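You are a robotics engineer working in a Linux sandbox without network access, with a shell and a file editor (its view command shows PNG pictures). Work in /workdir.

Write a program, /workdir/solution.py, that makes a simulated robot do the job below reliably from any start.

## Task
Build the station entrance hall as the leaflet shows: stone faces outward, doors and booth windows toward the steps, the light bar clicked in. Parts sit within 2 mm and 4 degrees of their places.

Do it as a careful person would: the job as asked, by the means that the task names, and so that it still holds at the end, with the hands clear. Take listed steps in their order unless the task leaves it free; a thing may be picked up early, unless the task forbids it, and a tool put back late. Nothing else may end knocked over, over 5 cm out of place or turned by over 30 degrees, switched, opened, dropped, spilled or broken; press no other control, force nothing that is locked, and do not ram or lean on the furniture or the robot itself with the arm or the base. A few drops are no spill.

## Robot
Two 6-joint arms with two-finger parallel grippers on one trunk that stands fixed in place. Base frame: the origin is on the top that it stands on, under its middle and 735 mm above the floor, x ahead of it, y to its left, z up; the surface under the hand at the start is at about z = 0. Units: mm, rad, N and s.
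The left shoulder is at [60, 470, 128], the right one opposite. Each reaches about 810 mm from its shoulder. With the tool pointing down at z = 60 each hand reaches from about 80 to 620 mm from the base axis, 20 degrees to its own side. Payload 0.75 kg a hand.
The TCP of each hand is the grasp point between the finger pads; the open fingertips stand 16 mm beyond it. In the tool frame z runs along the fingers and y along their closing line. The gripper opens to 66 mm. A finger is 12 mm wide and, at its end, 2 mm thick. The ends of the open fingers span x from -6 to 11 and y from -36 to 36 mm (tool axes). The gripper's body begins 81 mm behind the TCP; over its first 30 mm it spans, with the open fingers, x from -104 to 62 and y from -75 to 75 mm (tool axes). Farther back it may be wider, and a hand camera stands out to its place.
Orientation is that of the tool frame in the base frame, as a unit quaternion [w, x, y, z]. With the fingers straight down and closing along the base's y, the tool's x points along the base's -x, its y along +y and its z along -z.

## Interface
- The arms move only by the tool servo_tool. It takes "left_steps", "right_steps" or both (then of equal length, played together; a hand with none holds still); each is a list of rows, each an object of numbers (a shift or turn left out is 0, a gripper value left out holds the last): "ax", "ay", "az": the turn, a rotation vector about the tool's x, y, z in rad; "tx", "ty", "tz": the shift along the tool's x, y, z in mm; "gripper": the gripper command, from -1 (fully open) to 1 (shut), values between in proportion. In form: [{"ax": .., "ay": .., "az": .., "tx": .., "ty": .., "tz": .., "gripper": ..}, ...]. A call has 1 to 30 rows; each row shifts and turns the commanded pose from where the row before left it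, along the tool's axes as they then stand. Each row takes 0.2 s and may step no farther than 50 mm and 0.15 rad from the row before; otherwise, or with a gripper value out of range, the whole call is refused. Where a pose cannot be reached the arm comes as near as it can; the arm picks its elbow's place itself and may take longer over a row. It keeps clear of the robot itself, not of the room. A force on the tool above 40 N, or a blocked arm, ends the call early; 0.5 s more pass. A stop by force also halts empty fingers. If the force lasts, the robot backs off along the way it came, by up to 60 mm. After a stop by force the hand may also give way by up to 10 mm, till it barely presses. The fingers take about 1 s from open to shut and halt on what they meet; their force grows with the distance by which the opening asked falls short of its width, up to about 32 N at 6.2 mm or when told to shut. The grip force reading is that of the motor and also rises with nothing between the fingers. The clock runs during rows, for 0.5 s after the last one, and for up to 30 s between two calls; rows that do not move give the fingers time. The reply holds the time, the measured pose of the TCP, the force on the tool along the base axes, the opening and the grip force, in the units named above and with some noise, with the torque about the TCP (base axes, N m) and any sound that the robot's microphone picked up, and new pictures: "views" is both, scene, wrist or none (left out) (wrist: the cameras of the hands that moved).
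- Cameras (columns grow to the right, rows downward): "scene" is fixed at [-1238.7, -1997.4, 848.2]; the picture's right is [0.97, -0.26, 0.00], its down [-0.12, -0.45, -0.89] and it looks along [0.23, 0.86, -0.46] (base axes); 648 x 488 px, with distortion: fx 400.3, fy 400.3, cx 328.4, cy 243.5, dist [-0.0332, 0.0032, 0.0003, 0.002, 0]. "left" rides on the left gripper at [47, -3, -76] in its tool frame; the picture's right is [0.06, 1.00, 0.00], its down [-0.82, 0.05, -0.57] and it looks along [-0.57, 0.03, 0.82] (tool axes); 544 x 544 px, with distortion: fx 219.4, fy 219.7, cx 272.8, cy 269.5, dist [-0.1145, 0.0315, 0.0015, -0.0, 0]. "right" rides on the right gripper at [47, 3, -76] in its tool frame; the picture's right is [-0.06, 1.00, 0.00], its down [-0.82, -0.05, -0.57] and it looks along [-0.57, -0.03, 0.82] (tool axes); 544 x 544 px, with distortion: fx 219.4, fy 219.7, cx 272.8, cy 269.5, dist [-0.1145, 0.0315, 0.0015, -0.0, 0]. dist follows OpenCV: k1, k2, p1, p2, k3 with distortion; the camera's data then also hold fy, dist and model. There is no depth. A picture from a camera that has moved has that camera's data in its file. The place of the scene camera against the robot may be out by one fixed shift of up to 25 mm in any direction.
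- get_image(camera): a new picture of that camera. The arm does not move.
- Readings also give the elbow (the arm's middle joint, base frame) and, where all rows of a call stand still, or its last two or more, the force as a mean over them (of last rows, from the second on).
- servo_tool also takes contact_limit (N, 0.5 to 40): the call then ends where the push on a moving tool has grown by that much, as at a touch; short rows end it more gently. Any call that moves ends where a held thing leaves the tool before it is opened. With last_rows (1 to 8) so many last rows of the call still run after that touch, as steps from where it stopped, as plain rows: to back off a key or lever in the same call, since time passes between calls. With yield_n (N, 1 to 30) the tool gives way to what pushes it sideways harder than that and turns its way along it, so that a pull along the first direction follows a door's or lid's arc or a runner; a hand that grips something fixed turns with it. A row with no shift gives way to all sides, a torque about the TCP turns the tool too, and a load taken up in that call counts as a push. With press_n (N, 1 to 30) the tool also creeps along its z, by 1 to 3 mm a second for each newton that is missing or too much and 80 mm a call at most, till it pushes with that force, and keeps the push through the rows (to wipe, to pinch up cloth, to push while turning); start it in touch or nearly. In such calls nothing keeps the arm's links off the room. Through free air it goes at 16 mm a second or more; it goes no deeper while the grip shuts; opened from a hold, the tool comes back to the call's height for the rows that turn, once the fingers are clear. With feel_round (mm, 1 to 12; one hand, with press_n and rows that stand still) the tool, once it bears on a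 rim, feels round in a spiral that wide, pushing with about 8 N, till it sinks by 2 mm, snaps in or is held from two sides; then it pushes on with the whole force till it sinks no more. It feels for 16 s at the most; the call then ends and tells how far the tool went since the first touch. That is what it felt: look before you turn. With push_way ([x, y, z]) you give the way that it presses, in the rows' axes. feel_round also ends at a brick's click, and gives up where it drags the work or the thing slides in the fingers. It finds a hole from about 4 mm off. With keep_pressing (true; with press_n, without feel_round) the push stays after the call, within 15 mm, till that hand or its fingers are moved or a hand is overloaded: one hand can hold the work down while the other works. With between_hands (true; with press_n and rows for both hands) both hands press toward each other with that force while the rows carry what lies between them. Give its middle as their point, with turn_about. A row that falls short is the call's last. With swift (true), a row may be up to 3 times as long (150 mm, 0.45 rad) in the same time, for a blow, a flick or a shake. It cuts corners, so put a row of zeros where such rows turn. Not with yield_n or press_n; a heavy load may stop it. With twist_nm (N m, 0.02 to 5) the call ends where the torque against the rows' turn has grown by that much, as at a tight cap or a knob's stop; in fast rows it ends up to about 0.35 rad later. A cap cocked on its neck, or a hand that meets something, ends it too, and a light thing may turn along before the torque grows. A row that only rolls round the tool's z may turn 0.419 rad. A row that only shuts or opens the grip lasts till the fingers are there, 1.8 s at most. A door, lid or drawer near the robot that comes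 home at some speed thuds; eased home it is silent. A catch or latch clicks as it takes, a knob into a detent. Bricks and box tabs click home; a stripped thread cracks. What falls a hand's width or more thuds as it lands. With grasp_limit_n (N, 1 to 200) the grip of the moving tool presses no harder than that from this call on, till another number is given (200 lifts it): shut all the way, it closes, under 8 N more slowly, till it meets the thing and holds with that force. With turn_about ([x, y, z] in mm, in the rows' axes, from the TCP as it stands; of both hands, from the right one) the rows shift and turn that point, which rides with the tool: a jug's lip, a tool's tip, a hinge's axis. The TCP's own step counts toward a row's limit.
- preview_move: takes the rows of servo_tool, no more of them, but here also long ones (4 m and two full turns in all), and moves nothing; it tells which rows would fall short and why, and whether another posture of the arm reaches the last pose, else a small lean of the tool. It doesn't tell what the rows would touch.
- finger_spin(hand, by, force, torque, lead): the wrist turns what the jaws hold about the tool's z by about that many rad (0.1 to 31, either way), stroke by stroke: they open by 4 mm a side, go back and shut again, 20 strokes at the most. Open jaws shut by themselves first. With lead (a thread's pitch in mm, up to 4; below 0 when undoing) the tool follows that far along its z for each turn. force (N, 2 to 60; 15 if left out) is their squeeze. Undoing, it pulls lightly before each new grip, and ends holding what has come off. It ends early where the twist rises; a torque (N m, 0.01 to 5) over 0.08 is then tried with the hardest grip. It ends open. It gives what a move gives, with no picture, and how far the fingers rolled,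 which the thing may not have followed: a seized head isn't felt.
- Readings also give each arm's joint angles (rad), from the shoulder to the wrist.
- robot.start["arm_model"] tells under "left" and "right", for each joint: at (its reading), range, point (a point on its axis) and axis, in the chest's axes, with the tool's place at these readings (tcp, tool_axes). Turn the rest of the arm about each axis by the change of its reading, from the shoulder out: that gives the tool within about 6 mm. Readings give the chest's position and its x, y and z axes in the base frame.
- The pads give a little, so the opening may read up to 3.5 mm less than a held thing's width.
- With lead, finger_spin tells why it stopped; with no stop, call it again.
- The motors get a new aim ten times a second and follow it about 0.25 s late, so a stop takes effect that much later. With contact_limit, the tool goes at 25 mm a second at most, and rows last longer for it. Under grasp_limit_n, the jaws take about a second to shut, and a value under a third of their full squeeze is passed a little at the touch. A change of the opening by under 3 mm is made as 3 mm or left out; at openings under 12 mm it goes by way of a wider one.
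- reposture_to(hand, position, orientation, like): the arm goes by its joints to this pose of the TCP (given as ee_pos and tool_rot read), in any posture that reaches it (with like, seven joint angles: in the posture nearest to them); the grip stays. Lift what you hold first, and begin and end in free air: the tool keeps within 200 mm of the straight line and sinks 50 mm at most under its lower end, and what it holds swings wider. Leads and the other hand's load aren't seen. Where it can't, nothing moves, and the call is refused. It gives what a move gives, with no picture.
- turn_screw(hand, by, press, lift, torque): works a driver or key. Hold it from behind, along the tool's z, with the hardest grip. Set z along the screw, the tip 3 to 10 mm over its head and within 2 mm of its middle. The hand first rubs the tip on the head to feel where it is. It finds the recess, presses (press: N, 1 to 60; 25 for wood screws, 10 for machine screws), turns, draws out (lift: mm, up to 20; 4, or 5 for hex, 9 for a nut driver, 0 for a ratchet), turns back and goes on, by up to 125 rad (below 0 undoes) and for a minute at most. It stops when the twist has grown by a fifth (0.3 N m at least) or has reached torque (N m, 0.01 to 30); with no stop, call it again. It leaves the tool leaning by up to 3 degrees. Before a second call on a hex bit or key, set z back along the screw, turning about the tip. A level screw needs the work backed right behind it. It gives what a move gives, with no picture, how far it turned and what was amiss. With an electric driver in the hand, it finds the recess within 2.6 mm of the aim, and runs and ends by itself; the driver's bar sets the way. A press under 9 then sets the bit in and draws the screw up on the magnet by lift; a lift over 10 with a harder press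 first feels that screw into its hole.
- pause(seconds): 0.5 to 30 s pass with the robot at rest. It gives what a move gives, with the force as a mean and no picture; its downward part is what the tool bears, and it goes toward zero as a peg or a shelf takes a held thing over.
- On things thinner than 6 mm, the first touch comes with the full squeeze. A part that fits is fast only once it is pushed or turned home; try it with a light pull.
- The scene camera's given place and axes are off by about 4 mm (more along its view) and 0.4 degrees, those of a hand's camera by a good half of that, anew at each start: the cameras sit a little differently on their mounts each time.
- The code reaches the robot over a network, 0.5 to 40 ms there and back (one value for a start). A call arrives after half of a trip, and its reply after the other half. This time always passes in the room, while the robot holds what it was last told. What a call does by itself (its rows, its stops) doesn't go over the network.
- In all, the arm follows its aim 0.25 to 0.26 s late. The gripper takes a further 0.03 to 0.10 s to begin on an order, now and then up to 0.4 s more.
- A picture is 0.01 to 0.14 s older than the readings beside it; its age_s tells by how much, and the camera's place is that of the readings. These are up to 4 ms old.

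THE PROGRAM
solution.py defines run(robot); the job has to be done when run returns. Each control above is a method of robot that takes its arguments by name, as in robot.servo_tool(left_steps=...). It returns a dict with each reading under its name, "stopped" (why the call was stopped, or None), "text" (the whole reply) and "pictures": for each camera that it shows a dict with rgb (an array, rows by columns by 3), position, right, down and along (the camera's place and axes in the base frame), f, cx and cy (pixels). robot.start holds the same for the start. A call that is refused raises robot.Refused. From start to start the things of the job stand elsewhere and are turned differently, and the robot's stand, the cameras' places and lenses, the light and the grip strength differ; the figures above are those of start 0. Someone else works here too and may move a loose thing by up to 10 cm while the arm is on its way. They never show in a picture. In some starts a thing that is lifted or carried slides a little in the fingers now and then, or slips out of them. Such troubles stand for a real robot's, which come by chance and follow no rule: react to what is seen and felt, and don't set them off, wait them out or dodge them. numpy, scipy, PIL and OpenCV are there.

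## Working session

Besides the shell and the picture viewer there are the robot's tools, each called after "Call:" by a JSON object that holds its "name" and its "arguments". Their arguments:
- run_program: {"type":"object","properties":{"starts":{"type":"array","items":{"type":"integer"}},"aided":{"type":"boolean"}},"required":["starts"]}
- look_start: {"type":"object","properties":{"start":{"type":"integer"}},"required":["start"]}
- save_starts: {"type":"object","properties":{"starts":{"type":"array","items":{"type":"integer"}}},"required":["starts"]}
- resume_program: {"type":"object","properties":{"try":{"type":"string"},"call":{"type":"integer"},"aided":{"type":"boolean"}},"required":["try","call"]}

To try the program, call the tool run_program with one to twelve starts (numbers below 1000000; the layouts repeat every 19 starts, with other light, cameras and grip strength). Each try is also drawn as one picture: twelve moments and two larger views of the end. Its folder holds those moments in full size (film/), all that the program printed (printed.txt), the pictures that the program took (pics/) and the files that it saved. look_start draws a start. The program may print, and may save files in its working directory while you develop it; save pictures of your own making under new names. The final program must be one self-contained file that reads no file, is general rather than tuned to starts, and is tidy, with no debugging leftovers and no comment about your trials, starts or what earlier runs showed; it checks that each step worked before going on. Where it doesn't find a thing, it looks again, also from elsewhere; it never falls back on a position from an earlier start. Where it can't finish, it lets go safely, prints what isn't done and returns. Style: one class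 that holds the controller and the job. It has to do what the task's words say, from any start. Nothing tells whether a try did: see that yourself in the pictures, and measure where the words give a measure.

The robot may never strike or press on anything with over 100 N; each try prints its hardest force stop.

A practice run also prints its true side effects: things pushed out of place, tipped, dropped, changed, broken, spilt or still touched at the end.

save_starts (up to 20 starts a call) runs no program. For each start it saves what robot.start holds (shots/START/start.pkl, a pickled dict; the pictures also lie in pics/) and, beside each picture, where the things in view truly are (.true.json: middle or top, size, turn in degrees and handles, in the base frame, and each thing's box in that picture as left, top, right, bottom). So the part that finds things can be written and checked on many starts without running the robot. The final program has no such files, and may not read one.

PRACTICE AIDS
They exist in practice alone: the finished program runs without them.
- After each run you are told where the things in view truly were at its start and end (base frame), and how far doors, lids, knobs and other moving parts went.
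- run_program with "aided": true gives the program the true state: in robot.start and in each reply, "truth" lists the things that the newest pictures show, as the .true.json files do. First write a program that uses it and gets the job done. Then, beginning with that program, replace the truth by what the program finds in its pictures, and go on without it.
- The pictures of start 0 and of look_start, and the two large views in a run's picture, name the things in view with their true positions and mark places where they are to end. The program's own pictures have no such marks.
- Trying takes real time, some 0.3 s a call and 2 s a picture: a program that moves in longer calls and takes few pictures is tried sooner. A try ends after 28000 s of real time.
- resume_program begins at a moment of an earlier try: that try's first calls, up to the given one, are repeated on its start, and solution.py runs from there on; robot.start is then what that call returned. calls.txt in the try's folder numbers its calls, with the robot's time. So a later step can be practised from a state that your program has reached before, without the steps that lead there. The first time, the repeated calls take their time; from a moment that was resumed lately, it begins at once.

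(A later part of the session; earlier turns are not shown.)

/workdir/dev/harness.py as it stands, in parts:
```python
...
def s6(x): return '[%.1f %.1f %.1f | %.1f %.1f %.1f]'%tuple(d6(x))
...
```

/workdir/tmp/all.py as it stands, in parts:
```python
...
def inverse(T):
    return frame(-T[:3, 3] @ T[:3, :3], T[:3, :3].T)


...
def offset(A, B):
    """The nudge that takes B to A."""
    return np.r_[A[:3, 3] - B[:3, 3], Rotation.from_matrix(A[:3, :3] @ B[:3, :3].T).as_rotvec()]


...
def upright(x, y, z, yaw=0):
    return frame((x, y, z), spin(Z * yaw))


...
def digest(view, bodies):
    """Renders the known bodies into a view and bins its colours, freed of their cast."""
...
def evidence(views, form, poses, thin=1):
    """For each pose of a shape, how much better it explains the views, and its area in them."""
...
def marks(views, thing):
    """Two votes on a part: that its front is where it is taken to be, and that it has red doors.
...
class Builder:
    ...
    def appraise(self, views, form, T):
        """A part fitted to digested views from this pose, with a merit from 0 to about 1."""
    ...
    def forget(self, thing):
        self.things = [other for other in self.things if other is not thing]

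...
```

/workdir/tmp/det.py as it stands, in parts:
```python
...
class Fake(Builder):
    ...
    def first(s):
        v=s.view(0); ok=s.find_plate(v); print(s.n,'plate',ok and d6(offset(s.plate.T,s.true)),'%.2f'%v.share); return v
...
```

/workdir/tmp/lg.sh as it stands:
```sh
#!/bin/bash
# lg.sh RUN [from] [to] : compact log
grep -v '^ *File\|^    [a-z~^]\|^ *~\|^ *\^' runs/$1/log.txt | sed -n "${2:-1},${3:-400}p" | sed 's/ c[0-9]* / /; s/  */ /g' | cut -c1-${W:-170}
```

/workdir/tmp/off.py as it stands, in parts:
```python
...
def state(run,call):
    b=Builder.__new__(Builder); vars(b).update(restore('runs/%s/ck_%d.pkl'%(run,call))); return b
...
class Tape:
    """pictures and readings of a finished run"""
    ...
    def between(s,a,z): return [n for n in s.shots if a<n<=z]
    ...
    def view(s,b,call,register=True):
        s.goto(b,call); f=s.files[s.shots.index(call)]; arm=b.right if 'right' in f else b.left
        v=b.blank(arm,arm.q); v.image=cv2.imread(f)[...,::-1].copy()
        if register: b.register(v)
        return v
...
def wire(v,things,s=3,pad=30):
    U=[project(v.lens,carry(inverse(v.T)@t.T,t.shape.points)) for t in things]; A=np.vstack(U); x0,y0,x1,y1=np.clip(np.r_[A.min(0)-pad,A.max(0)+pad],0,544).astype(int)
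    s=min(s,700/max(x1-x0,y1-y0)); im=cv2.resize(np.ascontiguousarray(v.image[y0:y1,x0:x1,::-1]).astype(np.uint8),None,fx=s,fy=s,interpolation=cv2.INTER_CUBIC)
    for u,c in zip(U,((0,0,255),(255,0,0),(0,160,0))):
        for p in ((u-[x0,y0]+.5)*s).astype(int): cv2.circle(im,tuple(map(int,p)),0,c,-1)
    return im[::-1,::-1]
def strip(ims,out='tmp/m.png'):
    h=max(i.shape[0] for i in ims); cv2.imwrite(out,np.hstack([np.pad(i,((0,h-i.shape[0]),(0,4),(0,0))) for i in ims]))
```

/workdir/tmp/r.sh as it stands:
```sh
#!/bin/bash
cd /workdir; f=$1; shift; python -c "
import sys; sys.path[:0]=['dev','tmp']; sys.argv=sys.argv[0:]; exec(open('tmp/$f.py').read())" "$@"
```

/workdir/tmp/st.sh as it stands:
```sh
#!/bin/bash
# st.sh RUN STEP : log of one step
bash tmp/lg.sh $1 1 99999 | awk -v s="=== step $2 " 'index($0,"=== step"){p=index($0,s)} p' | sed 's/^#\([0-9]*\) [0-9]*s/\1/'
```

Call:
{"name": "run_program", "arguments": {"starts": [1,3,16,5,7,11,13,15,18,4], "aided": true}}

```text
start 1: the program ran to its end; ended at 2148 s after 904 calls; force stops 0; side effects: none; picture: runs/032_start1/film.png
truly, at the start (base frame, mm): window wall middle [405.0, 35.0, 59.0], turned -90.0 degrees; door wall middle [350.0, 35.0, 59.0], turned -90.0 degrees; short side wall middle [295.0, 85.0, 59.0], turned -90.0 degrees; double bench middle [451.0, 42.0, 18.0], turned -148.0 degrees; short side wall middle [295.0, -15.0, 59.0], turned -90.0 degrees; double bench middle [221.0, -244.0, 18.0], turned -32.0 degrees; ticket booth middle [132.0, -203.0, 18.0], turned 57.0 degrees; column middle [235.0, 135.0, 62.0], turned -90.0 degrees; column middle [235.0, 95.0, 62.0], turned -90.0 degrees; column middle [235.0, 55.0, 62.0], turned -90.0 degrees;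 column middle [235.0, 15.0, 62.0], turned -90.0 degrees; column middle [235.0, -25.0, 62.0], turned -90.0 degrees; column middle [235.0, -65.0, 62.0], turned -90.0 degrees; ceiling frame middle [283.0, -474.0, 20.0], turned 93.0 degrees; gabled roof middle [474.0, -539.0, 31.0], turned -40.0 degrees; clock turret middle [312.0, -70.0, 31.0], turned -68.0 degrees
truly, at the end (base frame, mm): window wall middle [108.0, -274.0, 50.0], turned -35.0 degrees; door wall middle [350.0, 35.0, 59.0], turned -90.0 degrees; short side wall middle [295.0, 85.0, 59.0], turned -90.0 degrees; double bench middle [369.0, -156.0, 25.0], turned 90.0 degrees; short side wall middle [295.0, -15.0, 59.0], turned -90.0 degrees; double bench middle [369.0, -244.0, 25.0], turned -90.0 degrees; ticket booth middle [381.0, -200.0, 34.0], turned -91.0 degrees; column middle [235.0, 135.0, 62.0], turned -90.0 degrees; column middle [235.0, 95.0, 62.0], turned -90.0 degrees; column middle [235.0, 55.0, 62.0], turned -90.0 degrees; column middle [235.0, 15.0, 62.0], turned -90.0 degrees; column middle [235.0, -25.0, 62.0], turned -90.0 degrees; column middle [235.0, -65.0, 62.0], turned -90.0 degrees; ceiling frame middle [283.0, -474.0, 20.0], turned 93.0 degrees; gabled roof middle [474.0, -539.0, 31.0], turned -40.0 degrees; clock turret middle [312.0, -70.0, 31.0], turned -68.0 degrees

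start 3: the program ran to its end; ended at 1675 s after 1293 calls; force stops 0; side effects: none; picture: runs/032_start3/film.png
truly, at the start (base frame, mm): window wall middle [405.0, 35.0, 59.0], turned -90.0 degrees; door wall middle [350.0, 35.0, 59.0], turned -90.0 degrees; short side wall middle [295.0, 85.0, 59.0], turned -90.0 degrees; double bench middle [152.0, -70.0, 9.0], turned 110.0 degrees; short side wall middle [295.0, -15.0, 59.0], turned -90.0 degrees; double bench middle [218.0, -293.0, 18.0], turned -105.0 degrees; ticket booth middle [247.0, -118.0, 27.0], turned 96.0 degrees; column middle [235.0, 135.0, 62.0], turned -90.0 degrees; column middle [235.0, 95.0, 62.0], turned -90.0 degrees; column middle [235.0, 55.0, 62.0], turned -90.0 degrees; column middle [235.0, 15.0, 62.0], turned -90.0 degrees; column middle [235.0, -25.0, 62.0], turned -90.0 degrees; column middle [235.0, -65.0, 62.0], turned -90.0 degrees; ceiling frame middle [274.0, -512.0, 20.0], turned -88.0 degrees; gabled roof middle [431.0, -429.0, 31.0], turned -96.0 degrees; clock turret middle [150.0, -149.0, 13.0], turned -178.0 degrees
truly, at the end (base frame, mm): window wall middle [403.0, -199.0, 66.0], turned 90.0 degrees; door wall middle [338.0, -200.0, 66.0], turned -90.0 degrees; short side wall middle [370.0, -280.0, 66.0], turned 0.0 degrees; column middle [304.0, -120.0, 69.0], turned 89.0 degrees; column middle [304.0, -152.0, 69.0], turned 90.0 degrees; column middle [304.0, -184.0, 69.0], turned 90.0 degrees; column middle [304.0, -216.0, 69.0], turned -90.0 degrees; column middle [304.0, -248.0, 69.0], turned 90.0 degrees; column middle [304.0, -280.0, 69.0], turned -180.0 degrees; ceiling frame middle [353.0, -201.0, 127.0], turned -90.0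 degrees; gabled roof middle [352.0, -202.0, 155.0], turned -90.0 degrees; clock turret middle [352.0, -201.0, 193.0], turned 0.0 degrees; dome middle [152.0, -381.0, 10.0], turned -94.0 degrees; stepped podium middle [343.0, -200.0, 15.0], turned -90.0 degrees; green project board middle [451.0, -200.0, 8.0], turned -90.0 degrees; green club t-shirt middle [84.0, -730.0, 30.0], its own corners (two of the hem, then the upper outer ends) [[6.0, -709.0, 2.0], [72.0, -759.0, 5.0], [71.0, -816.0, 1.0], [29.0, -641.0, 1.0]], the middle of its top edge [182.0, -755.0, 9.0], 18% lying open

start 16: the program ran to its end; ended at 1277 s after 776 calls; force stops 0; side effects: none; picture: runs/032_start16/film.png
truly, at the start (base frame, mm): window wall middle [405.0, 35.0, 59.0], turned -90.0 degrees; door wall middle [350.0, 35.0, 59.0], turned -90.0 degrees; short side wall middle [295.0, 85.0, 59.0], turned -90.0 degrees; short side wall middle [295.0, -15.0, 59.0], turned -90.0 degrees; double bench middle [181.0, -413.0, 15.0], turned 0.0 degrees; ticket booth middle [129.0, -177.0, 18.0], turned 51.0 degrees; column middle [235.0, 135.0, 62.0], turned -90.0 degrees; column middle [235.0, 95.0, 62.0], turned -90.0 degrees; column middle [235.0, 55.0, 62.0], turned -90.0 degrees; column middle [235.0, 15.0, 62.0], turned -90.0 degrees; column middle [235.0, -25.0, 62.0], turned -90.0 degrees; column middle [235.0, -65.0, 62.0], turned -90.0 degrees; ceiling frame middle [275.0, -435.0, 20.0], turned -90.0 degrees; gabled roof middle [430.0, -450.0, 31.0], turned -90.0 degrees; clock turret middle [285.0, -72.0, 31.0], turned -81.0 degrees; dome middle [440.0, -332.0, 24.0], turned -14.0 degrees
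truly, at the end (base frame, mm): window wall middle [405.0, 35.0, 59.0], turned -90.0 degrees; door wall middle [350.0, 35.0, 59.0], turned -90.0 degrees; short side wall middle [295.0, 85.0, 59.0], turned -90.0 degrees; double bench middle [377.0, -690.0, 6.0], turned 149.0 degrees; short side wall middle [295.0, -15.0, 59.0], turned -90.0 degrees; ticket booth middle [129.0, -177.0, 18.0], turned 51.0 degrees; column middle [235.0, 135.0, 62.0], turned -90.0 degrees; column middle [235.0, 95.0, 62.0], turned -90.0 degrees; column middle [235.0, 55.0, 62.0], turned -90.0 degrees; column middle [235.0, 15.0, 62.0], turned -90.0 degrees; column middle [235.0, -25.0, 62.0], turned -90.0 degrees; column middle [235.0, -65.0, 62.0], turned -90.0 degrees; ceiling frame middle [275.0, -435.0, 20.0], turned -90.0 degrees; gabled roof middle [430.0, -450.0, 31.0], turned -90.0 degrees; clock turret middle [285.0, -72.0, 31.0], turned -81.0 degrees; dome middle [440.0, -332.0, 24.0], turned -14.0 degrees

start 5: the program ran to its end; ended at 681 s after 422 calls; force stops 0; side effects: none; picture: runs/032_start5/film.png
truly, at the start (base frame, mm): window wall middle [405.0, 35.0, 59.0], turned -90.0 degrees; door wall middle [350.0, 35.0, 59.0], turned -90.0 degrees; short side wall middle [295.0, 85.0, 59.0], turned -90.0 degrees; double bench middle [234.0, -189.0, 18.0], turned -17.0 degrees; short side wall middle [295.0, -15.0, 59.0], turned -90.0 degrees; ticket booth middle [135.0, -196.0, 18.0], turned 55.0 degrees; column middle [235.0, 135.0, 62.0], turned -90.0 degrees; column middle [235.0, 95.0, 62.0], turned -90.0 degrees; column middle [235.0, 55.0, 62.0], turned -90.0 degrees; column middle [235.0, 15.0, 62.0], turned -90.0 degrees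; column middle [235.0, -25.0, 62.0], turned -90.0 degrees; column middle [235.0, -65.0, 62.0], turned -90.0 degrees; ceiling frame middle [275.0, -435.0, 20.0], turned -90.0 degrees; gabled roof middle [430.0, -450.0, 31.0], turned -90.0 degrees; clock turret middle [460.0, -40.0, 31.0], turned -108.0 degrees; dome middle [177.0, -377.0, 19.0], turned 14.0 degrees
truly, at the end (base frame, mm): window wall middle [463.0, -135.0, 22.0], turned 90.0 degrees; door wall middle [350.0, 35.0, 59.0], turned -90.0 degrees; short side wall middle [145.0, -213.0, 50.0], turned 0.0 degrees; double bench middle [369.0, -156.0, 25.0], turned -90.0 degrees; short side wall middle [370.0, -120.0, 66.0], turned -180.0 degrees; double bench middle [370.0, -244.0, 25.0], turned 91.0 degrees; ticket booth middle [382.0, -201.0, 34.0], turned -90.0 degrees; column middle [235.0, 135.0, 62.0], turned -90.0 degrees; column middle [235.0, 95.0, 62.0], turned -90.0 degrees; column middle [235.0, 55.0, 62.0], turned -90.0 degrees; column middle [235.0, 15.0, 62.0], turned -90.0 degrees; column middle [235.0, -25.0, 62.0], turned -90.0 degrees; column middle [235.0, -65.0, 62.0], turned -90.0 degrees; ceiling frame middle [275.0, -435.0, 20.0], turned -90.0 degrees; gabled roof middle [430.0, -450.0, 31.0], turned -90.0 degrees; clock turret middle [459.0, -34.0, 31.0], turned -101.0 degrees

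start 7: the program ran to its end; ended at 1343 s after 797 calls; force stops 0; side effects: hall seat0 is still touched; picture: runs/032_start7/film.png
truly, at the start (base frame, mm): window wall middle [405.0, 35.0, 59.0], turned -90.0 degrees; door wall middle [350.0, 35.0, 59.0], turned -90.0 degrees; short side wall middle [295.0, 85.0, 59.0], turned -90.0 degrees; double bench middle [194.0, 69.0, 18.0], turned 83.0 degrees; short side wall middle [295.0, -15.0, 59.0], turned -90.0 degrees; ticket booth middle [194.0, -198.0, 27.0], turned -55.0 degrees; column middle [235.0, 135.0, 62.0], turned -90.0 degrees; column middle [235.0, 95.0, 62.0], turned -90.0 degrees; column middle [235.0, 55.0, 62.0], turned -90.0 degrees; column middle [235.0, 15.0, 62.0], turned -90.0 degrees; column middle [235.0, -25.0, 62.0], turned -90.0 degrees; column middle [235.0, -65.0, 62.0], turned -90.0 degrees; ceiling frame middle [270.0, -517.0, 20.0], turned -88.0 degrees; gabled roof middle [430.0, -450.0, 31.0], turned -90.0 degrees; clock turret middle [475.0, -82.0, 31.0], turned -90.0 degrees; light bar middle [458.0, -200.0, 13.0], turned -90.0 degrees
truly, at the end (base frame, mm): window wall middle [405.0, 35.0, 59.0], turned -90.0 degrees; door wall middle [350.0, 35.0, 59.0], turned -90.0 degrees; short side wall middle [295.0, 85.0, 59.0], turned -90.0 degrees; double bench middle [280.0, -422.0, 252.0], turned 92.0 degrees; short side wall middle [295.0, -15.0, 59.0], turned -90.0 degrees; double bench middle [369.0, -244.0, 25.0], turned -90.0 degrees; ticket booth middle [194.0, -198.0, 27.0], turned -55.0 degrees; column middle [235.0, 135.0, 62.0], turned -90.0 degrees; column middle [235.0, 95.0, 62.0], turned -90.0 degrees; column middle [235.0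, 55.0, 62.0], turned -90.0 degrees; column middle [235.0, 15.0, 62.0], turned -90.0 degrees; column middle [235.0, -25.0, 62.0], turned -90.0 degrees; column middle [235.0, -65.0, 62.0], turned -90.0 degrees; ceiling frame middle [270.0, -517.0, 20.0], turned -89.0 degrees; gabled roof middle [430.0, -450.0, 31.0], turned -90.0 degrees; clock turret middle [158.0, -278.0, 22.0], turned -47.0 degrees

start 11: the program ran to its end; ended at 1752 s after 1276 calls; force stops 0; side effects: none; picture: runs/032_start11/film.png
truly, at the start (base frame, mm): window wall middle [405.0, 35.0, 59.0], turned -90.0 degrees; door wall middle [350.0, 35.0, 59.0], turned -90.0 degrees; short side wall middle [295.0, 85.0, 59.0], turned -90.0 degrees; short side wall middle [295.0, -15.0, 59.0], turned -90.0 degrees; double bench middle [50.0, -244.0, 9.0], turned -114.0 degrees; ticket booth middle [150.0, -131.0, 18.0], turned 122.0 degrees; column middle [235.0, 135.0, 62.0], turned -90.0 degrees; column middle [235.0, 95.0, 62.0], turned -90.0 degrees; column middle [235.0, 55.0, 62.0], turned -90.0 degrees; column middle [235.0, 15.0, 62.0], turned -90.0 degrees; column middle [235.0, -25.0, 62.0], turned -90.0 degrees; column middle [235.0, -65.0, 62.0], turned -90.0 degrees; ceiling frame middle [275.0, -435.0, 20.0], turned -90.0 degrees; gabled roof middle [430.0, -450.0, 31.0], turned -90.0 degrees; clock turret middle [475.0, -50.0, 31.0], turned 176.0 degrees; dome middle [449.0, -331.0, 24.0], turned 57.0 degrees
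truly, at the end (base frame, mm): window wall middle [402.0, -200.0, 66.0], turned 90.0 degrees; door wall middle [337.0, -201.0, 66.0], turned -90.0 degrees; short side wall middle [370.0, -280.0, 66.0], turned 0.0 degrees; short side wall middle [370.0, -121.0, 66.0], turned -180.0 degrees; column middle [304.0, -120.0, 69.0], turned 90.0 degrees; column middle [304.0, -153.0, 69.0], turned 0.0 degrees; column middle [304.0, -185.0, 69.0], turned -90.0 degrees; column middle [304.0, -217.0, 69.0], turned 90.0 degrees; column middle [304.0, -249.0, 69.0], turned 90.0 degrees; column middle [303.0, -281.0, 69.0], turned 180.0 degrees; ceiling frame middle [353.0, -201.0, 127.0], turned -90.0 degrees; gabled roof middle [354.0, -201.0, 155.0], turned 90.0 degrees; clock turret middle [338.0, -370.0, 22.0], turned -67.0 degrees; dome middle [181.0, -453.0, 11.0], turned -48.0 degrees; stepped podium middle [343.0, -200.0, 15.0], turned -90.0 degrees; green project board middle [450.0, -200.0, 8.0], turned -90.0 degrees

start 13: the program ran to its end; ended at 1804 s after 966 calls; force stops 0; side effects: none; picture: runs/032_start13/film.png
truly, at the start (base frame, mm): window wall middle [405.0, -65.0, 59.0], turned -90.0 degrees; door wall middle [350.0, -65.0, 59.0], turned -90.0 degrees; short side wall middle [295.0, -15.0, 59.0], turned -90.0 degrees; double bench middle [153.0, -215.0, 9.0], turned 120.0 degrees; short side wall middle [295.0, -115.0, 59.0], turned -90.0 degrees; double bench middle [178.0, -330.0, 14.0], turned 50.0 degrees; ticket booth middle [161.0, -280.0, 18.0], turned -56.0 degrees; column middle [235.0, 35.0, 62.0], turned -90.0 degrees; column middle [235.0, -5.0, 62.0], turned -90.0 degrees; column middle [235.0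, -45.0, 62.0], turned -90.0 degrees; column middle [235.0, -85.0, 62.0], turned -90.0 degrees; column middle [235.0, -125.0, 62.0], turned -90.0 degrees; column middle [235.0, -165.0, 62.0], turned -90.0 degrees; ceiling frame middle [275.0, -535.0, 20.0], turned -90.0 degrees; gabled roof middle [430.0, -550.0, 31.0], turned -90.0 degrees; clock turret middle [313.0, 122.0, 22.0], turned 66.0 degrees
truly, at the end (base frame, mm): window wall middle [401.0, -300.0, 66.0], turned 90.0 degrees; door wall middle [350.0, -65.0, 59.0], turned -90.0 degrees; short side wall middle [155.0, -214.0, 50.0], turned 63.0 degrees; short side wall middle [369.0, -220.0, 66.0], turned -180.0 degrees; double bench middle [370.0, -345.0, 25.0], turned 90.0 degrees; ticket booth middle [381.0, -300.0, 34.0], turned -90.0 degrees; column middle [235.0, 35.0, 62.0], turned -90.0 degrees; column middle [235.0, -5.0, 62.0], turned -90.0 degrees; column middle [235.0, -45.0, 62.0], turned -90.0 degrees; column middle [235.0, -85.0, 62.0], turned -90.0 degrees; column middle [235.0, -125.0, 62.0], turned -90.0 degrees; column middle [235.0, -165.0, 62.0], turned -90.0 degrees; ceiling frame middle [275.0, -535.0, 20.0], turned -90.0 degrees; gabled roof middle [430.0, -550.0, 31.0], turned -90.0 degrees; clock turret middle [313.0, 122.0, 22.0], turned 66.0 degrees; dome middle [475.0, -412.0, 24.0], turned -90.0 degrees

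start 15: the program ran to its end; ended at 949 s after 562 calls; force stops 0; side effects: hall side0 is still touched; picture: runs/032_start15/film.png
truly, at the start (base frame, mm): window wall middle [405.0, -65.0, 59.0], turned -90.0 degrees; door wall middle [350.0, -65.0, 59.0], turned -90.0 degrees; short side wall middle [295.0, -15.0, 59.0], turned -90.0 degrees; short side wall middle [295.0, -115.0, 59.0], turned -90.0 degrees; ticket booth middle [146.0, -249.0, 18.0], turned -76.0 degrees; column middle [235.0, 35.0, 62.0], turned -90.0 degrees; column middle [235.0, -5.0, 62.0], turned -90.0 degrees; column middle [235.0, -45.0, 62.0], turned -90.0 degrees; column middle [235.0, -85.0, 62.0], turned -90.0 degrees; column middle [235.0, -125.0, 62.0], turned -90.0 degrees; column middle [235.0, -165.0, 62.0], turned -90.0 degrees; ceiling frame middle [247.0, -516.0, 20.0], turned -107.0 degrees; gabled roof middle [430.0, -550.0, 31.0], turned -90.0 degrees; clock turret middle [444.0, -112.0, 31.0], turned 25.0 degrees; dome middle [475.0, -412.0, 24.0], turned -90.0 degrees; light bar middle [458.0, -300.0, 13.0], turned -90.0 degrees
truly, at the end (base frame, mm): window wall middle [402.0, -300.0, 66.0], turned 90.0 degrees; door wall middle [350.0, -65.0, 59.0], turned -90.0 degrees; short side wall middle [127.0, 38.0, 29.0], turned 2.0 degrees; double bench middle [370.0, -256.0, 25.0], turned -90.0 degrees; short side wall middle [370.0, -220.0, 66.0], turned -180.0 degrees; double bench middle [370.0, -344.0, 25.0], turned 90.0 degrees; ticket booth middle [382.0, -300.0, 34.0], turned -90.0 degrees; column middle [235.0, 35.0, 62.0], turned -90.0 degrees; column middle [235.0, -5.0, 62.0], turned -90.0 degrees; column middle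 [235.0, -45.0, 62.0], turned -90.0 degrees; column middle [235.0, -85.0, 62.0], turned -90.0 degrees; column middle [235.0, -125.0, 62.0], turned -90.0 degrees; column middle [235.0, -165.0, 62.0], turned -90.0 degrees; ceiling frame middle [247.0, -516.0, 20.0], turned -107.0 degrees; gabled roof middle [430.0, -550.0, 31.0], turned -90.0 degrees; clock turret middle [444.0, -112.0, 31.0], turned 25.0 degrees

start 18: the program ran to its end; ended at 161 s after 90 calls; force stops 0; side effects: none; picture: runs/032_start18/film.png
truly, at the start (base frame, mm): window wall middle [405.0, 35.0, 59.0], turned -90.0 degrees; door wall middle [350.0, 35.0, 59.0], turned -90.0 degrees; short side wall middle [295.0, 85.0, 59.0], turned -90.0 degrees; double bench middle [166.0, -71.0, 9.0], turned -88.0 degrees; short side wall middle [295.0, -15.0, 59.0], turned -90.0 degrees; double bench middle [97.0, -328.0, 9.0], turned 103.0 degrees; ticket booth middle [105.0, -74.0, 18.0], turned -54.0 degrees; column middle [235.0, 135.0, 62.0], turned -90.0 degrees; column middle [235.0, 95.0, 62.0], turned -90.0 degrees; column middle [235.0, 55.0, 62.0], turned -90.0 degrees; column middle [235.0, 15.0, 62.0], turned -90.0 degrees; column middle [235.0, -25.0, 62.0], turned -90.0 degrees; column middle [235.0, -65.0, 62.0], turned -90.0 degrees; ceiling frame middle [275.0, -435.0, 20.0], turned -90.0 degrees; gabled roof middle [430.0, -450.0, 31.0], turned -90.0 degrees; clock turret middle [459.0, -76.0, 31.0], turned -180.0 degrees
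truly, at the end (base frame, mm): window wall middle [405.0, 35.0, 59.0], turned -90.0 degrees; door wall middle [350.0, 35.0, 59.0], turned -90.0 degrees; double bench middle [166.0, -71.0, 9.0], turned -88.0 degrees; short side wall middle [295.0, -15.0, 59.0], turned -90.0 degrees; double bench middle [97.0, -328.0, 9.0], turned 103.0 degrees; ticket booth middle [105.0, -74.0, 18.0], turned -54.0 degrees; column middle [235.0, 135.0, 62.0], turned -90.0 degrees; column middle [235.0, 55.0, 62.0], turned -90.0 degrees; column middle [235.0, 15.0, 62.0], turned -90.0 degrees; column middle [235.0, -25.0, 62.0], turned -90.0 degrees; column middle [235.0, -65.0, 62.0], turned -90.0 degrees; ceiling frame middle [275.0, -435.0, 20.0], turned -90.0 degrees; gabled roof middle [430.0, -450.0, 31.0], turned -90.0 degrees; clock turret middle [459.0, -76.0, 31.0], turned -180.0 degrees; dome middle [386.0, -330.0, 24.0], turned -174.0 degrees; light bar middle [174.0, -170.0, 74.0], turned -40.0 degrees

start 4: the program ran to its end; ended at 1838 s after 953 calls; force stops 0; side effects: none; picture: runs/032_start4/film.png
truly, at the start (base frame, mm): window wall middle [405.0, 35.0, 59.0], turned -90.0 degrees; door wall middle [350.0, 35.0, 59.0], turned -90.0 degrees; short side wall middle [295.0, 85.0, 59.0], turned -90.0 degrees; double bench middle [203.0, -104.0, 18.0], turned -15.0 degrees; short side wall middle [295.0, -15.0, 59.0], turned -90.0 degrees; double bench middle [101.0, -236.0, 9.0], turned 109.0 degrees; ticket booth middle [194.0, 2.0, 27.0], turned 107.0 degrees; column middle [235.0, 135.0, 62.0], turned -90.0 degrees; column middle [235.0, 95.0, 62.0], turned -90.0 degrees; column middle [235.0, 55.0, 62.0], turned -90.0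 degrees; column middle [235.0, 15.0, 62.0], turned -90.0 degrees; column middle [235.0, -25.0, 62.0], turned -90.0 degrees; column middle [235.0, -65.0, 62.0], turned -90.0 degrees; ceiling frame middle [259.0, -412.0, 20.0], turned 104.0 degrees; gabled roof middle [430.0, -450.0, 31.0], turned -90.0 degrees; clock turret middle [475.0, -82.0, 31.0], turned -90.0 degrees
truly, at the end (base frame, mm): window wall middle [401.0, -200.0, 66.0], turned 90.0 degrees; door wall middle [350.0, 35.0, 59.0], turned -90.0 degrees; short side wall middle [163.0, -49.0, 50.0], turned -66.0 degrees; double bench middle [370.0, -157.0, 25.0], turned -91.0 degrees; short side wall middle [369.0, -121.0, 66.0], turned 180.0 degrees; double bench middle [369.0, -244.0, 25.0], turned -90.0 degrees; ticket booth middle [381.0, -201.0, 34.0], turned -90.0 degrees; column middle [235.0, 135.0, 62.0], turned -90.0 degrees; column middle [235.0, 95.0, 62.0], turned -90.0 degrees; column middle [235.0, 55.0, 62.0], turned -90.0 degrees; column middle [235.0, 15.0, 62.0], turned -90.0 degrees; column middle [235.0, -25.0, 62.0], turned -90.0 degrees; column middle [235.0, -65.0, 62.0], turned -90.0 degrees; ceiling frame middle [259.0, -412.0, 20.0], turned 104.0 degrees; gabled roof middle [430.0, -450.0, 31.0], turned -90.0 degrees; clock turret middle [219.0, -214.0, 31.0], turned 86.0 degrees
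```

```bash
cd /workdir && for s in 1 3 16 5 7 11 13 15 18 4; do echo "== $s: $(grep -E 'Setback|^[A-Za-z]*Error|Interrupt' runs/032_start$s/log.txt | sed 's/Setback: //' | cut -c1-70 | sort | uniq -c | sort -rn | head -5 | tr -s ' ' | tr '\n' ';')"; done
```

```text
== 1:  6 the window wall is not in sight.; 1 the bench is no longer where it was.; 1 no grip was found for the bench.;
== 3:  6 no grip was found for the dome.; 1 the side wall has slid in the fingers.; 1 the bench is no longer where it was.;
== 16:  4 the bench is not in sight.; 1 the bench does not go into its place.; 1 the arm was stopped on its way: stopped in row 9 (right hand): the hel;
== 5:  4 the fingers did not get hold of the side wall.; 1 the side wall is no longer where it was.; 1 the side wall has slid in the fingers.; 1 the light bar is no longer where it was.;
== 7:  3 the bench is not in sight.; 2 the bench is no longer where it was.; 1 the bench does not go into its place.;
== 11:  2 the fingers did not get hold of the turret.; 1 the turret is no longer where it was.; 1 the side wall has slid in the fingers.; 1 the column has slid in the fingers.; 1 the booth has not stayed in its place.;
== 13:  5 the side wall is not in sight.; 1 the side wall has slid in the fingers.;
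== 15:  7 there is no clear way for the side wall.; 2 the side wall has slid in the fingers.; 1 the arm was stopped on its way: stopped in row 27 (right hand): the he;
== 18:  15 a pose is out of reach.;
== 4:  5 the side wall is not in sight.; 1 the side wall has slid in the fingers.;
```

```bash
cd /workdir && for s in 3 5 11 13 15 4; do grep -B3 "has slid" runs/032_start$s/log.txt | grep -v taken | cut -c1-210; done | head -48; tail -32 runs/032_start18/log.txt | head -18 | cut -c1-200
```

```text
#327 519s c147   gauge n 47 0.61/1.9(1.9) 0.61/2.1(8.6) 0.55/2.8(17.4) *0.49/3.5(32.3) change [0.6 -10.1 9.0 | -23.8 -1.1 -1.1] cams 0.0/0.00
           at (294.2 94.5 87.6) yaw -90.6 tilt 24.4 truth [294.  83.  81.] -90 1 BAD
Setback: the side wall has slid in the fingers.
#320 473s c115   gauge n 71 0.68/2.3(3.2) 0.71/2.2(9.9) *0.72/3.4(19.9) 0.60/3.6(27.0) change [-0.6 -7.0 -4.4 | -15.1 1.1 0.4] cams 0.0/0.00
           at (295.4 91.2 76.3) yaw -89.4 tilt 15.6 truth [296.  84.  82.] -90 0 BAD
Setback: the side wall has slid in the fingers.
#382 516s c115   gauge n 82 0.74/1.5(2.2) 0.72/1.7(4.6) *0.71/3.5(22.2) change [-0.5 -11.9 0.4 | -19.1 1.1 0.1] cams 0.0/0.00
           at (294.4 91.0 86.6) yaw -89.4 tilt 19.3 truth [295.  85.  87.] -90 0 BAD
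Setback: the side wall has slid in the fingers.
--
#820 1046s c253   gauge n 29 0.52/0.9(0.9) 0.53/0.9(3.3) 0.62/1.5(13.9) *0.62/1.7(12.8) change [-1.1 7.8 11.6 | 8.5 0.4 0.6] cams 0.0/0.00
           at (232.6 95.9 99.1) yaw -89.4 tilt 8.9 truth [234.  96.  89.] -90 0 BAD
Setback: the column has slid in the fingers.
#367 466s c113   gauge n 47 0.58/1.5(2.2) 0.59/1.5(2.3) 0.59/2.4(17.3) *0.50/3.6(15.8) change [4.6 3.6 0.4 | 10.9 -5.0 -1.1] cams 0.2/0.90
           at (293.8 -22.4 86.7) yaw -91.6 tilt 11.8 truth [295. -15.  87.] -91 1 BAD
Setback: the side wall has slid in the fingers.
#295 419s c93   gauge n 17 0.84/1.8(1.1) 0.84/0.4(2.9) *0.71/3.9(50.0) change [-0.0 -46.0 -5.5 | -33.3 1.3 1.5] cams 0.2/0.92
           at (297.5 -136.3 70.5) yaw -88.7 tilt 33.9 truth [ 297. -117.   83.] -90 1 BAD
Setback: the side wall has slid in the fingers.
--
#385 552s c113   gauge n 18 0.90/0.3(1.3) 0.90/0.3(1.7) *0.60/4.1(45.0) change [2.9 41.8 -2.4 | 30.0 -2.5 1.8] cams 0.0/0.00
           at (295.2 2.2 78.1) yaw -87.7 tilt 30.3 truth [296. -16.  87.] -90 0 BAD
Setback: the side wall has slid in the fingers.
#383 550s c115   gauge n 66 0.72/1.5(1.0) 0.73/1.9(3.0) *0.62/3.6(21.5) change [-0.3 -11.3 -0.6 | -18.4 0.4 0.5] cams 0.0/0.00
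           at (295.8 90.2 84.0) yaw -89.4 tilt 18.4 truth [297.  85.  87.] -90 0 BAD
Setback: the side wall has slid in the fingers.
Setback: a pose is out of reach.
Setback: a pose is out of reach.
Setback: a pose is out of reach.
#90 161s c53 === step 0 bench
Setback: a pose is out of reach.
Setback: a pose is out of reach.
Setback: a pose is out of reach.
Setback: a pose is out of reach.
Setback: a pose is out of reach.
Setback: a pose is out of reach.
Setback: a pose is out of reach.
Setback: a pose is out of reach.
Setback: a pose is out of reach.
Not done: the bench is not in its place.
Not done: the bench is not in its place.
Not done: the booth is not in its place.
Not done: the window wall is not in its place.
Not done: the side wall is not in its place.
```

```bash
cd /workdir
for s in 1 3 16 5 7 11 13 15 18 4; do grep -B1 "BAD" runs/032_start$s/log.txt | grep -A1 "gauge n" | grep -v "^--" | paste - - | grep -E "cams [0-9./]+ [0-9]" | sed -E 's/ +/ /g; s/ c[0-9]+ gauge//; s/change.*cams/cams/; s/goal.*//' | cut -c1-230 | head -4 | sed "s/^/$s /"; done
```

```text
11 #193 286s n 59 *0.73/1.3(1.1) 0.67/0.9(5.0) 0.74/1.2(1.8) cams 0.2/0.84 0.2/0.80 low 0.68/61/bench	 at (382.4 -195.8 59.8) yaw -90.1 tilt 2.0 truth [ 382. -196. 59.] 90 1 BAD 
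11 #197 289s n 57 *0.68/1.3(0.3) 0.68/1.2(0.3) 0.62/1.4(4.3) cams 0.4/0.85 0.2/0.80 low 0.67/40/bench	 at (382.8 -200.6 43.1) yaw -90.1 tilt 0.2 truth [ 382. -201. 42.] 90 1 BAD 
11 #204 295s n 57 *0.68/1.2(0.7) 0.69/0.9(4.5) 0.65/1.2(2.0) cams 0.3/0.86 0.2/0.78 low 0.66/49/bench	 at (380.4 -199.2 42.7) yaw -90.1 tilt 1.4 truth [ 380. -199. 42.] 90 0 BAD 
11 #213 302s n 43 *0.74/1.2(0.4) 0.75/1.2(0.5) 0.73/1.2(1.2) cams 0.7/0.87 0.6/0.79 low 0.61/36/bench	 at (381.6 -200.2 35.1) yaw -89.7 tilt 0.7 truth [ 381. -201. 34.] 90 2 BAD 
```

```bash
cd /workdir && for s in 1 3 5 7 11; do grep -B3 "no longer where" runs/032_start$s/log.txt | sed -E 's/ +/ /g; s/ [0-9]+s c[0-9]+//; s/point.*cost/cost/' | grep -v Setback | cut -c1-130 | sed "s/^/$s /"; done | head -30; grep -A12 "step 99" runs/032_start18/log.txt | sed -E 's/ +/ /g' | cut -c1-170
```

```text
1 #137 inspect bench merit 0.50 share 0.47 at (451.0 44.7 15.2) yaw -148.2 tilt 0.0 truth [451. 42. 18.] -148 0
1 #139 take left bench cost 8.0 tool z [ 0. 0. -1.] x [1. 0.03 0. ]
1 #143 refine share 0.26 n 31 [0.0 -0.6 -0.0 | 0.0 0.0 0.6]
3 #102 inspect bench merit 0.65 share 0.54 at (217.0 -293.6 18.3) yaw -105.0 tilt 0.0 truth [ 218. -293. 18.] -105 0
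3 #102 take right bench cost 1.9 tool z [-0.33 0.07 -0.94] x [-0.92 0.2 0.34]
3 #106 refine share 0.00 n 34 [0.0 0.0 0.0 | 0.0 0.0 0.0]
5 #65 inspect light bar merit 1.00 share 0.83 at (458.7 -200.3 15.4) yaw -90.0 tilt 0.0
5 #65 take right light bar cost 0.0 tool z [ 0. 0. -1.] x [0.02 1. 0. ]
5 #69 refine share 0.06 n 161 [0.6 1.4 -0.5 | 0.0 0.0 -5.3]
5 --
5 #335 inspect side wall merit 0.70 share 0.76 at (419.3 -218.2 35.9) yaw 170.4 tilt 82.5 truth [ 370. -120. 66.] -180 0 BAD
5 #335 take right side wall cost 4.4 tool z [ 0.15 0.87 -0.46] x [-0.12 -0.45 -0.89]
5 #340 refine share 0.26 n 46 [0.9 -2.8 0.3 | 0.1 0.1 -0.9]
7 #606 inspect bench merit 0.53 share 0.49 at (489.5 317.8 8.4) yaw -13.6 tilt 82.3 truth [470. 9. 96.] -176 30 BAD
7 #608 take left bench cost 3.0 tool z [ 0.23 0.64 -0.74] x [-0.15 -0.73 -0.67]
7 #612 refine share 0.00 n 75 [-0.5 0.4 0.0 | -0.2 0.1 -0.2]
7 --
7 #646 inspect bench merit 0.50 share 0.41 at (511.1 277.6 8.4) yaw -8.1 tilt 0.0 truth [476. 2. 93.] -177 29 BAD
7 #648 take left bench cost 0.0 tool z [ 0. 0. -1.] x [0.17 0.99 0. ]
7 #651 refine share 0.00 n 61 [0.2 0.2 -0.0 | 0.0 0.0 0.0]
11 #1247 take right turret cost 0.0 tool z [-0. 0. -1.] x [0.03 1. 0. ]
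11 #1251 refine share 0.32 n 41 [0.2 3.0 -0.1 | -0.1 -0.0 -0.5]
11 #1253 refine share 0.24 n 49 [-0.9 0.6 0.0 | 0.0 0.0 0.0]
#57 96s c38 === step 99 way
#65 111s c40 inspect light bar merit 1.04 share 0.90 at (458.5 -200.2 14.6) yaw -90.1 tilt 0.0
#67 124s c50 take right light bar point [0 0 5] axis [0. 1. 0.] cost 2.3 tool z [ 0.01 -0.5 -0.87] x [-0.02 0.87 -0.5 ]
#71 132s c50 refine share 0.92 n 113 [-0.1 -0.2 -0.7 | 0.0 0.0 -0.1]
#73 133s c50 refine share 0.91 n 109 [-0.2 -0.3 -0.0 | 0.0 0.0 0.0]
#75 135s c50 taken opening 12.0 [-1.0 0.0 -0.7 | -0.0 -0.3 -0.0]
#77 136s c50 gauge n 110 *0.88/3.5(1.1) 0.88/3.5(1.2) 0.51/3.1(24.5) change [0.3 0.4 0.8 | -0.2 -0.1 0.1] cams 1.1/0.86
 at (458.9 -200.5 37.2) yaw -90.4 tilt 0.8
#77 136s c50 set down at [ 176. -190. 73.] up [-1. 0. 0.]
#81 150s c52 gauge n 109 *0.74/1.4(0.8) 0.72/1.4(0.7) 0.61/1.0(16.0) change [-0.4 0.1 0.5 | -0.2 -0.4 0.1] cams 2.5/0.90
 at (172.5 -172.7 95.3) yaw -12.9 tilt 90.7
Setback: a pose is out of reach.
#90 161s c53 === step 99 way
Setback: a pose is out of reach.
Setback: a pose is out of reach.
Setback: a pose is out of reach.
Setback: a pose is out of reach.
Setback: a pose is out of reach.
#90 161s c53 === step 0 bench
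Setback: a pose is out of reach.
Setback: a pose is out of reach.
Setback: a pose is out of reach.
Setback: a pose is out of reach.
Setback: a pose is out of reach.
Setback: a pose is out of reach.
```

```bash
cd /workdir && c() { sed -E 's/ +/ /g; s/ [0-9]+s c[0-9]+//; s/point.*cost/cost/' | cut -c1-150; }; grep -A7 "has slid" runs/032_start4/log.txt | c; echo; grep -A3 "set down" runs/032_start1/log.txt | c | tail -12; grep "inspect window" runs/032_start1/log.txt | c | head -3; grep -A6 "has slid" runs/032_start13/log.txt | c; ls runs/032_start4 runs/032_start1 | grep ck_ | tr '\n' ' '
```

```text
Setback: the side wall has slid in the fingers.
#383 set down at [152. -76. 0.] up [0. 0. 1.]
#386 gauge n 66 0.61/0.5(0.8) *0.74/0.7(8.6) 0.72/0.9(8.8) change [-4.8 7.9 2.2 | 8.3 4.8 1.3] cams 0.0/0.00
 at (162.6 -53.0 71.2) yaw -63.5 tilt 10.0 truth [166. -59. 72.] -64 19 BAD
#397 inspect side wall NONE
#423 inspect side wall NONE
#476 inspect side wall NONE
#516 inspect side wall NONE

 at (125.5 -99.4 19.9) yaw -125.2 tilt 1.7
#89 === step 99 way
--
#166 set down at [ 130. -296. 0.] up [0. 0. 1.]
#169 gauge n 101 *0.81/0.5(1.3) 0.78/1.1(3.7) 0.54/1.8(27.4) change [0.7 -0.2 -0.4 | -0.2 -0.5 -0.2] cams 0.2/0.83
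 at (107.4 -275.2 66.2) yaw -35.4 tilt 1.1 truth [ 108. -275. 66.] -35 1
Setback: no grip was found for the bench.
--
#192 set down at [ 174. -164. 0.] up [0. 0. 1.]
#195 gauge n 38 *0.56/1.7(1.5) 0.55/1.6(2.3) 0.55/1.8(1.1) change [0.1 -0.1 1.1 | 0.8 0.6 -0.0] cams 0.6/0.62
 at (164.4 -146.5 31.1) yaw -62.9 tilt 1.3 truth [ 165. -147. 31.] -63 0
#206 inspect bench merit 0.79 share 0.73 at (164.3 -145.4 9.2) yaw -65.1 tilt 0.0 truth [ 165. -145. 9.] -65 0
#292 inspect window wall NONE
Setback: the side wall has slid in the fingers.
#367 set down at [ 174. -208. 0.] up [0. 0. 1.]
#371 gauge n 49 *0.73/0.2(0.7) 0.74/0.2(6.3) 0.64/0.8(4.6) change [-0.6 0.4 0.0 | 0.6 0.2 0.2] cams 0.4/0.82 low 0.64/37/bench
 at (156.1 -215.6 68.7) yaw 63.5 tilt 4.9 truth [ 154. -223. 68.] 64 12 BAD
#382 inspect side wall NONE
#420 inspect side wall NONE
#448 inspect side wall NONE
ck_105.pkl ck_127.pkl ck_217.pkl ck_240.pkl ck_259.pkl ck_283.pkl ck_89.pkl ck_138.pkl ck_155.pkl ck_180.pkl ck_199.pkl ck_222.pkl ck_243.pkl ck_293.pkl ck_308.pkl ck_332.pkl ck_346.pkl ck_369.pkl 
```

```bash
cd /workdir && cat > tmp/t2.py <<'EOF'
from off import *
def last(run,call): return max(n for n in (int(f.split('_')[-1][:-4]) for f in glob.glob('runs/%s/ck_*.pkl'%run)) if n<=call)
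ims=[]
for run,call,form,true in (('032_start4',397,SIDE_WALL,(163,-49,0,-66)),('032_start1',292,WINDOW_WALL,(108,-274,0,-35)),('032_start13',382,SIDE_WALL,(155,-214,0,63))):
    b=state(run,last(run,call)); tp=Tape(run); C=tp.between(call-8,call)[-2:]
    W=b.plate.T@inverse(upright(352,-200-100*('13' in run),21,-90*DEG)); T=W@upright(*true[:3],true[3]*DEG)
    t=min([t for t in b.things if t.shape is form and not t.done],key=lambda t:-t.T[1,3] if form is SIDE_WALL else 0); b.forget(t)
    V=[tp.view(b,c) for c in C]
    for v in V: digest(v,b.scenery+b.things)
    a=b.appraise(V,form,T); g,ar=evidence(V,form,a.T[None]); print(run,C,s6(offset(a.T,T)),'merit %.2f share %.2f q %.2f'%(a.merit,a.share,g[0]/ar[0]),marks(V,a))
    ims+=[wire(v,[a],1.6,25) for v in V]
strip(ims)
EOF
bash tmp/r.sh t2
```

```text
032_start4 [394, 397] [-0.8 0.3 -0.7 | 0.0 0.0 0.6] merit 0.00 share 0.80 q 0.56 [0. 0.]
032_start1 [289, 292] [-0.1 -1.3 0.2 | 0.0 0.0 -0.3] merit 0.00 share 0.73 q -0.85 [ 0.12 -0.09]
032_start13 [379, 382] [-0.1 0.9 0.3 | 0.0 0.0 0.2] merit 0.00 share 0.83 q -0.35 [0. 0.]
```

View /workdir/tmp/m.png

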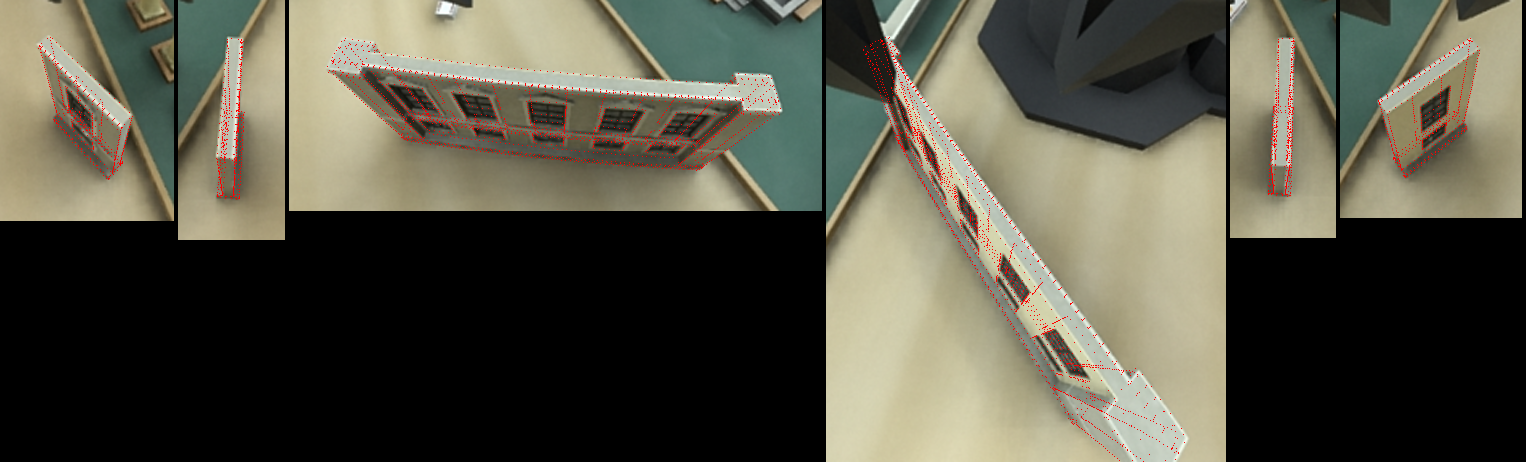

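```bash
cd /workdir; grep "BAD" tmp/d.txt | grep -v TAKEN | awk '{for(i=1;i<=NF;i++){if($i=="q")q=$(i+1);if($i=="share")s=$(i+1);if($i=="area")a=$(i+1)} if(q<0.9&&s>0.6)print $1,$2,a,q,s}' | sort -k5 -r | head -12 | tr '\n' ';'; echo; c() { sed -E 's/ +/ /g; s/ [0-9]+s c[0-9]+//; s/point.*cost/cost/' | cut -c1-150; }; bash tmp/st.sh 032_start16 0 | c | head -24
```

```text
3 bench 5 0.51 0.85;2 bench 16 0.47 0.82;12 bench 155 0.16 0.72;12 bench 155 0.29 0.70;9 booth 2797 0.42 0.65;10 bench 1125 0.43 0.64;13 turret 205 0.47 0.62;18 bench 523 -0.81 0.61;12 bench 1384 0.62 0.61;
87 === step 0 bench
99 inspect bench merit 0.70 share 0.69 at (180.4 -412.6 14.4) yaw 0.7 tilt 23.5 truth [ 181. -413. 15.] 0 23
99 take right bench cost 3.5 tool z [-0.29 -0.03 -0.96] x [-0.96 0. 0.29]
103 refine share 0.74 n 32 [0.5 -0.3 0.1 | 0.6 -0.1 -0.1]
105 refine share 0.70 n 37 [-0.1 0.1 -0.1 | 0.4 0.3 -0.2]
108 taken opening 12.7 [-0.7 -0.0 -0.1 | 0.0 -0.2 0.0]
110 gauge n 30 *0.87/0.3(0.5) 0.87/0.3(0.8) 0.81/0.3(3.3) change [-0.3 0.3 0.5 | 0.1 0.1 -0.1] cams 0.0/0.00
 at (182.2 -413.5 40.6) yaw 0.3 tilt 23.3 truth [ 182. -414. 40.] 0 23
110 set down at [174. -98. 0.] up [0. 0. 1.]
114 gauge n 30 *0.87/1.3(0.4) 0.87/1.4(0.7) 0.81/1.4(6.1) change [0.4 -0.0 0.4 | 0.1 -0.1 -0.1] cams 0.2/0.84
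 at (161.6 -90.3 23.5) yaw -120.4 tilt 1.0 truth [162. -91. 24.] -121 1
127 inspect bench merit 0.83 share 0.76 at (160.6 -84.0 9.5) yaw -120.8 tilt 0.0 truth [161. -85. 9.] -121 0
127 take right bench cost 1.9 tool z [ 0.29 -0.17 -0.94] x [-0.81 0.48 -0.34]
131 refine share 0.78 n 76 [-0.0 -0.1 -0.7 | 0.0 0.0 0.1]
133 refine share 0.64 n 70 [-0.0 0.1 -0.1 | 0.0 0.0 0.1]
135 taken opening 33.1 [0.5 0.0 -0.6 | -0.0 0.4 0.0]
137 gauge n 73 *0.65/0.9(0.6) 0.66/0.9(0.6) 0.63/0.8(1.8) change [0.5 -0.2 -0.0 | -0.6 -0.9 -0.0] cams 0.5/0.91
 at (159.9 -85.3 32.4) yaw -120.5 tilt 1.1 truth [161. -86. 32.] -121 0
141 watch from [ 75. 273. 186.] 2
143 gauge n 80 *0.76/1.4(0.3) 0.77/1.4(0.4) 0.76/1.3(1.0) change [0.3 0.2 0.2 | 0.0 -0.6 -0.1] cams 1.0/0.91 1.1/0.84
 at (367.4 -245.6 52.4) yaw -90.0 tilt 0.9 truth [ 368. -245. 52.] -90 1 goal [-2.5 -1.4 27.9 | 0.8 -0.5 -0.0]
144 bring to 11.0 -> [0.5 1.6 10.6 | 0.2 -0.0 0.6] F [-0.8 -0.6 2. ]
145 bring to 9.0 -> [-1.4 -2.2 6.9 | -0.6 0.3 -0.1] F [ 0.1 -1.2 0.8]
147 gauge n 75 *0.75/1.3(0.3) 0.76/1.3(0.4) 0.72/1.2(1.1) change [0.2 0.1 -0.2 | 0.1 -0.1 -0.1] cams 0.5/0.91 0.7/0.84
```

```bash
cd /workdir && c() { sed -E 's/ +/ /g; s/ [0-9]+s c[0-9]+//; s/point.*cost/cost/' | cut -c1-150; }; bash tmp/st.sh 032_start7 1 | c | head -19;  bash tmp/st.sh 032_start7 1 | c | grep -A9 "does not go" 
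```

```text
152 === step 1 bench
164 inspect bench merit 0.82 share 0.75 at (193.4 70.4 17.6) yaw 83.4 tilt 0.0 truth [194. 69. 18.] 83 0
167 take right bench cost 1.9 tool z [ 0.34 -0.05 -0.94] x [-0.93 0.14 -0.34]
170 refine share 0.60 n 83 [0.5 -0.7 0.0 | 0.0 0.0 -0.4]
172 refine share 0.54 n 90 [0.1 0.0 0.3 | 0.0 0.0 0.1]
175 taken opening 34.7 [-1.0 0.0 -7.4 | -0.0 0.3 0.0]
177 gauge n 78 *0.58/2.0(0.9) 0.63/0.8(7.3) 0.55/2.1(4.5) change [0.9 0.0 0.3 | 0.1 -0.7 -0.1] cams 0.0/0.00
 at (192.1 64.8 34.1) yaw 83.1 tilt 2.0 truth [192. 64. 34.] 83 2
182 watch from [-98. 210. 153.] 2
184 gauge n 86 *0.66/2.1(0.4) 0.66/2.1(0.5) 0.65/2.1(1.0) change [-0.0 -0.2 0.2 | -0.3 0.7 -0.2] cams 0.2/0.86 0.4/0.87 low 0.79/95/bench
 at (368.8 -157.0 51.7) yaw -90.1 tilt 0.8 truth [ 369. -157. 51.] -90 1 goal [-1.4 -1.0 27.2 | 0.6 0.6 -0.1]
185 bring to 11.0 -> [-2.1 0.4 8.6 | 0.2 0.3 0.1] F [1.1 0.3 1.4]
186 bring to 9.0 -> [-1.2 -1.1 6.2 | -0.4 0.3 0.1] F [-3.6 -3. -0.4]
188 gauge n 77 *0.55/1.9(0.3) 0.60/1.3(9.6) 0.57/2.0(0.8) change [-0.2 -0.2 -0.2 | -0.3 -0.1 -0.2] cams 0.3/0.86 0.3/0.86 low 0.78/63/bench
 at (368.9 -157.0 30.8) yaw -89.8 tilt 0.4 truth [ 369. -157. 31.] -90 1 goal [-1.1 -1.1 6.3 | -0.3 0.2 0.2]
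189 bring to 3.5 -> [-0.0 1.1 5.2 | 0.5 -0.1 0.2] F [2.2 1.6 7.3]
190 bring to 8.0 -> [-0.5 -2.1 7.1 | -0.1 0.1 0.5] F [-0.3 0.5 -1.6]
191 bring to 3.5 -> [0.2 0.6 5.5 | 0.4 0.0 0.1] F [-0.4 0.5 1.3]
192 bring to 1.8 -> [-0.1 0.7 5.1 | 0.6 -0.1 0.0] F [2.5 1.8 9. ]
Setback: the bench does not go into its place.
317 inspect bench NONE
343 inspect bench NONE
361 inspect bench NONE
387 inspect bench NONE
409 inspect bench NONE
433 inspect bench NONE
456 inspect bench NONE
Setback: the bench is not in sight.
514 inspect bench NONE
```

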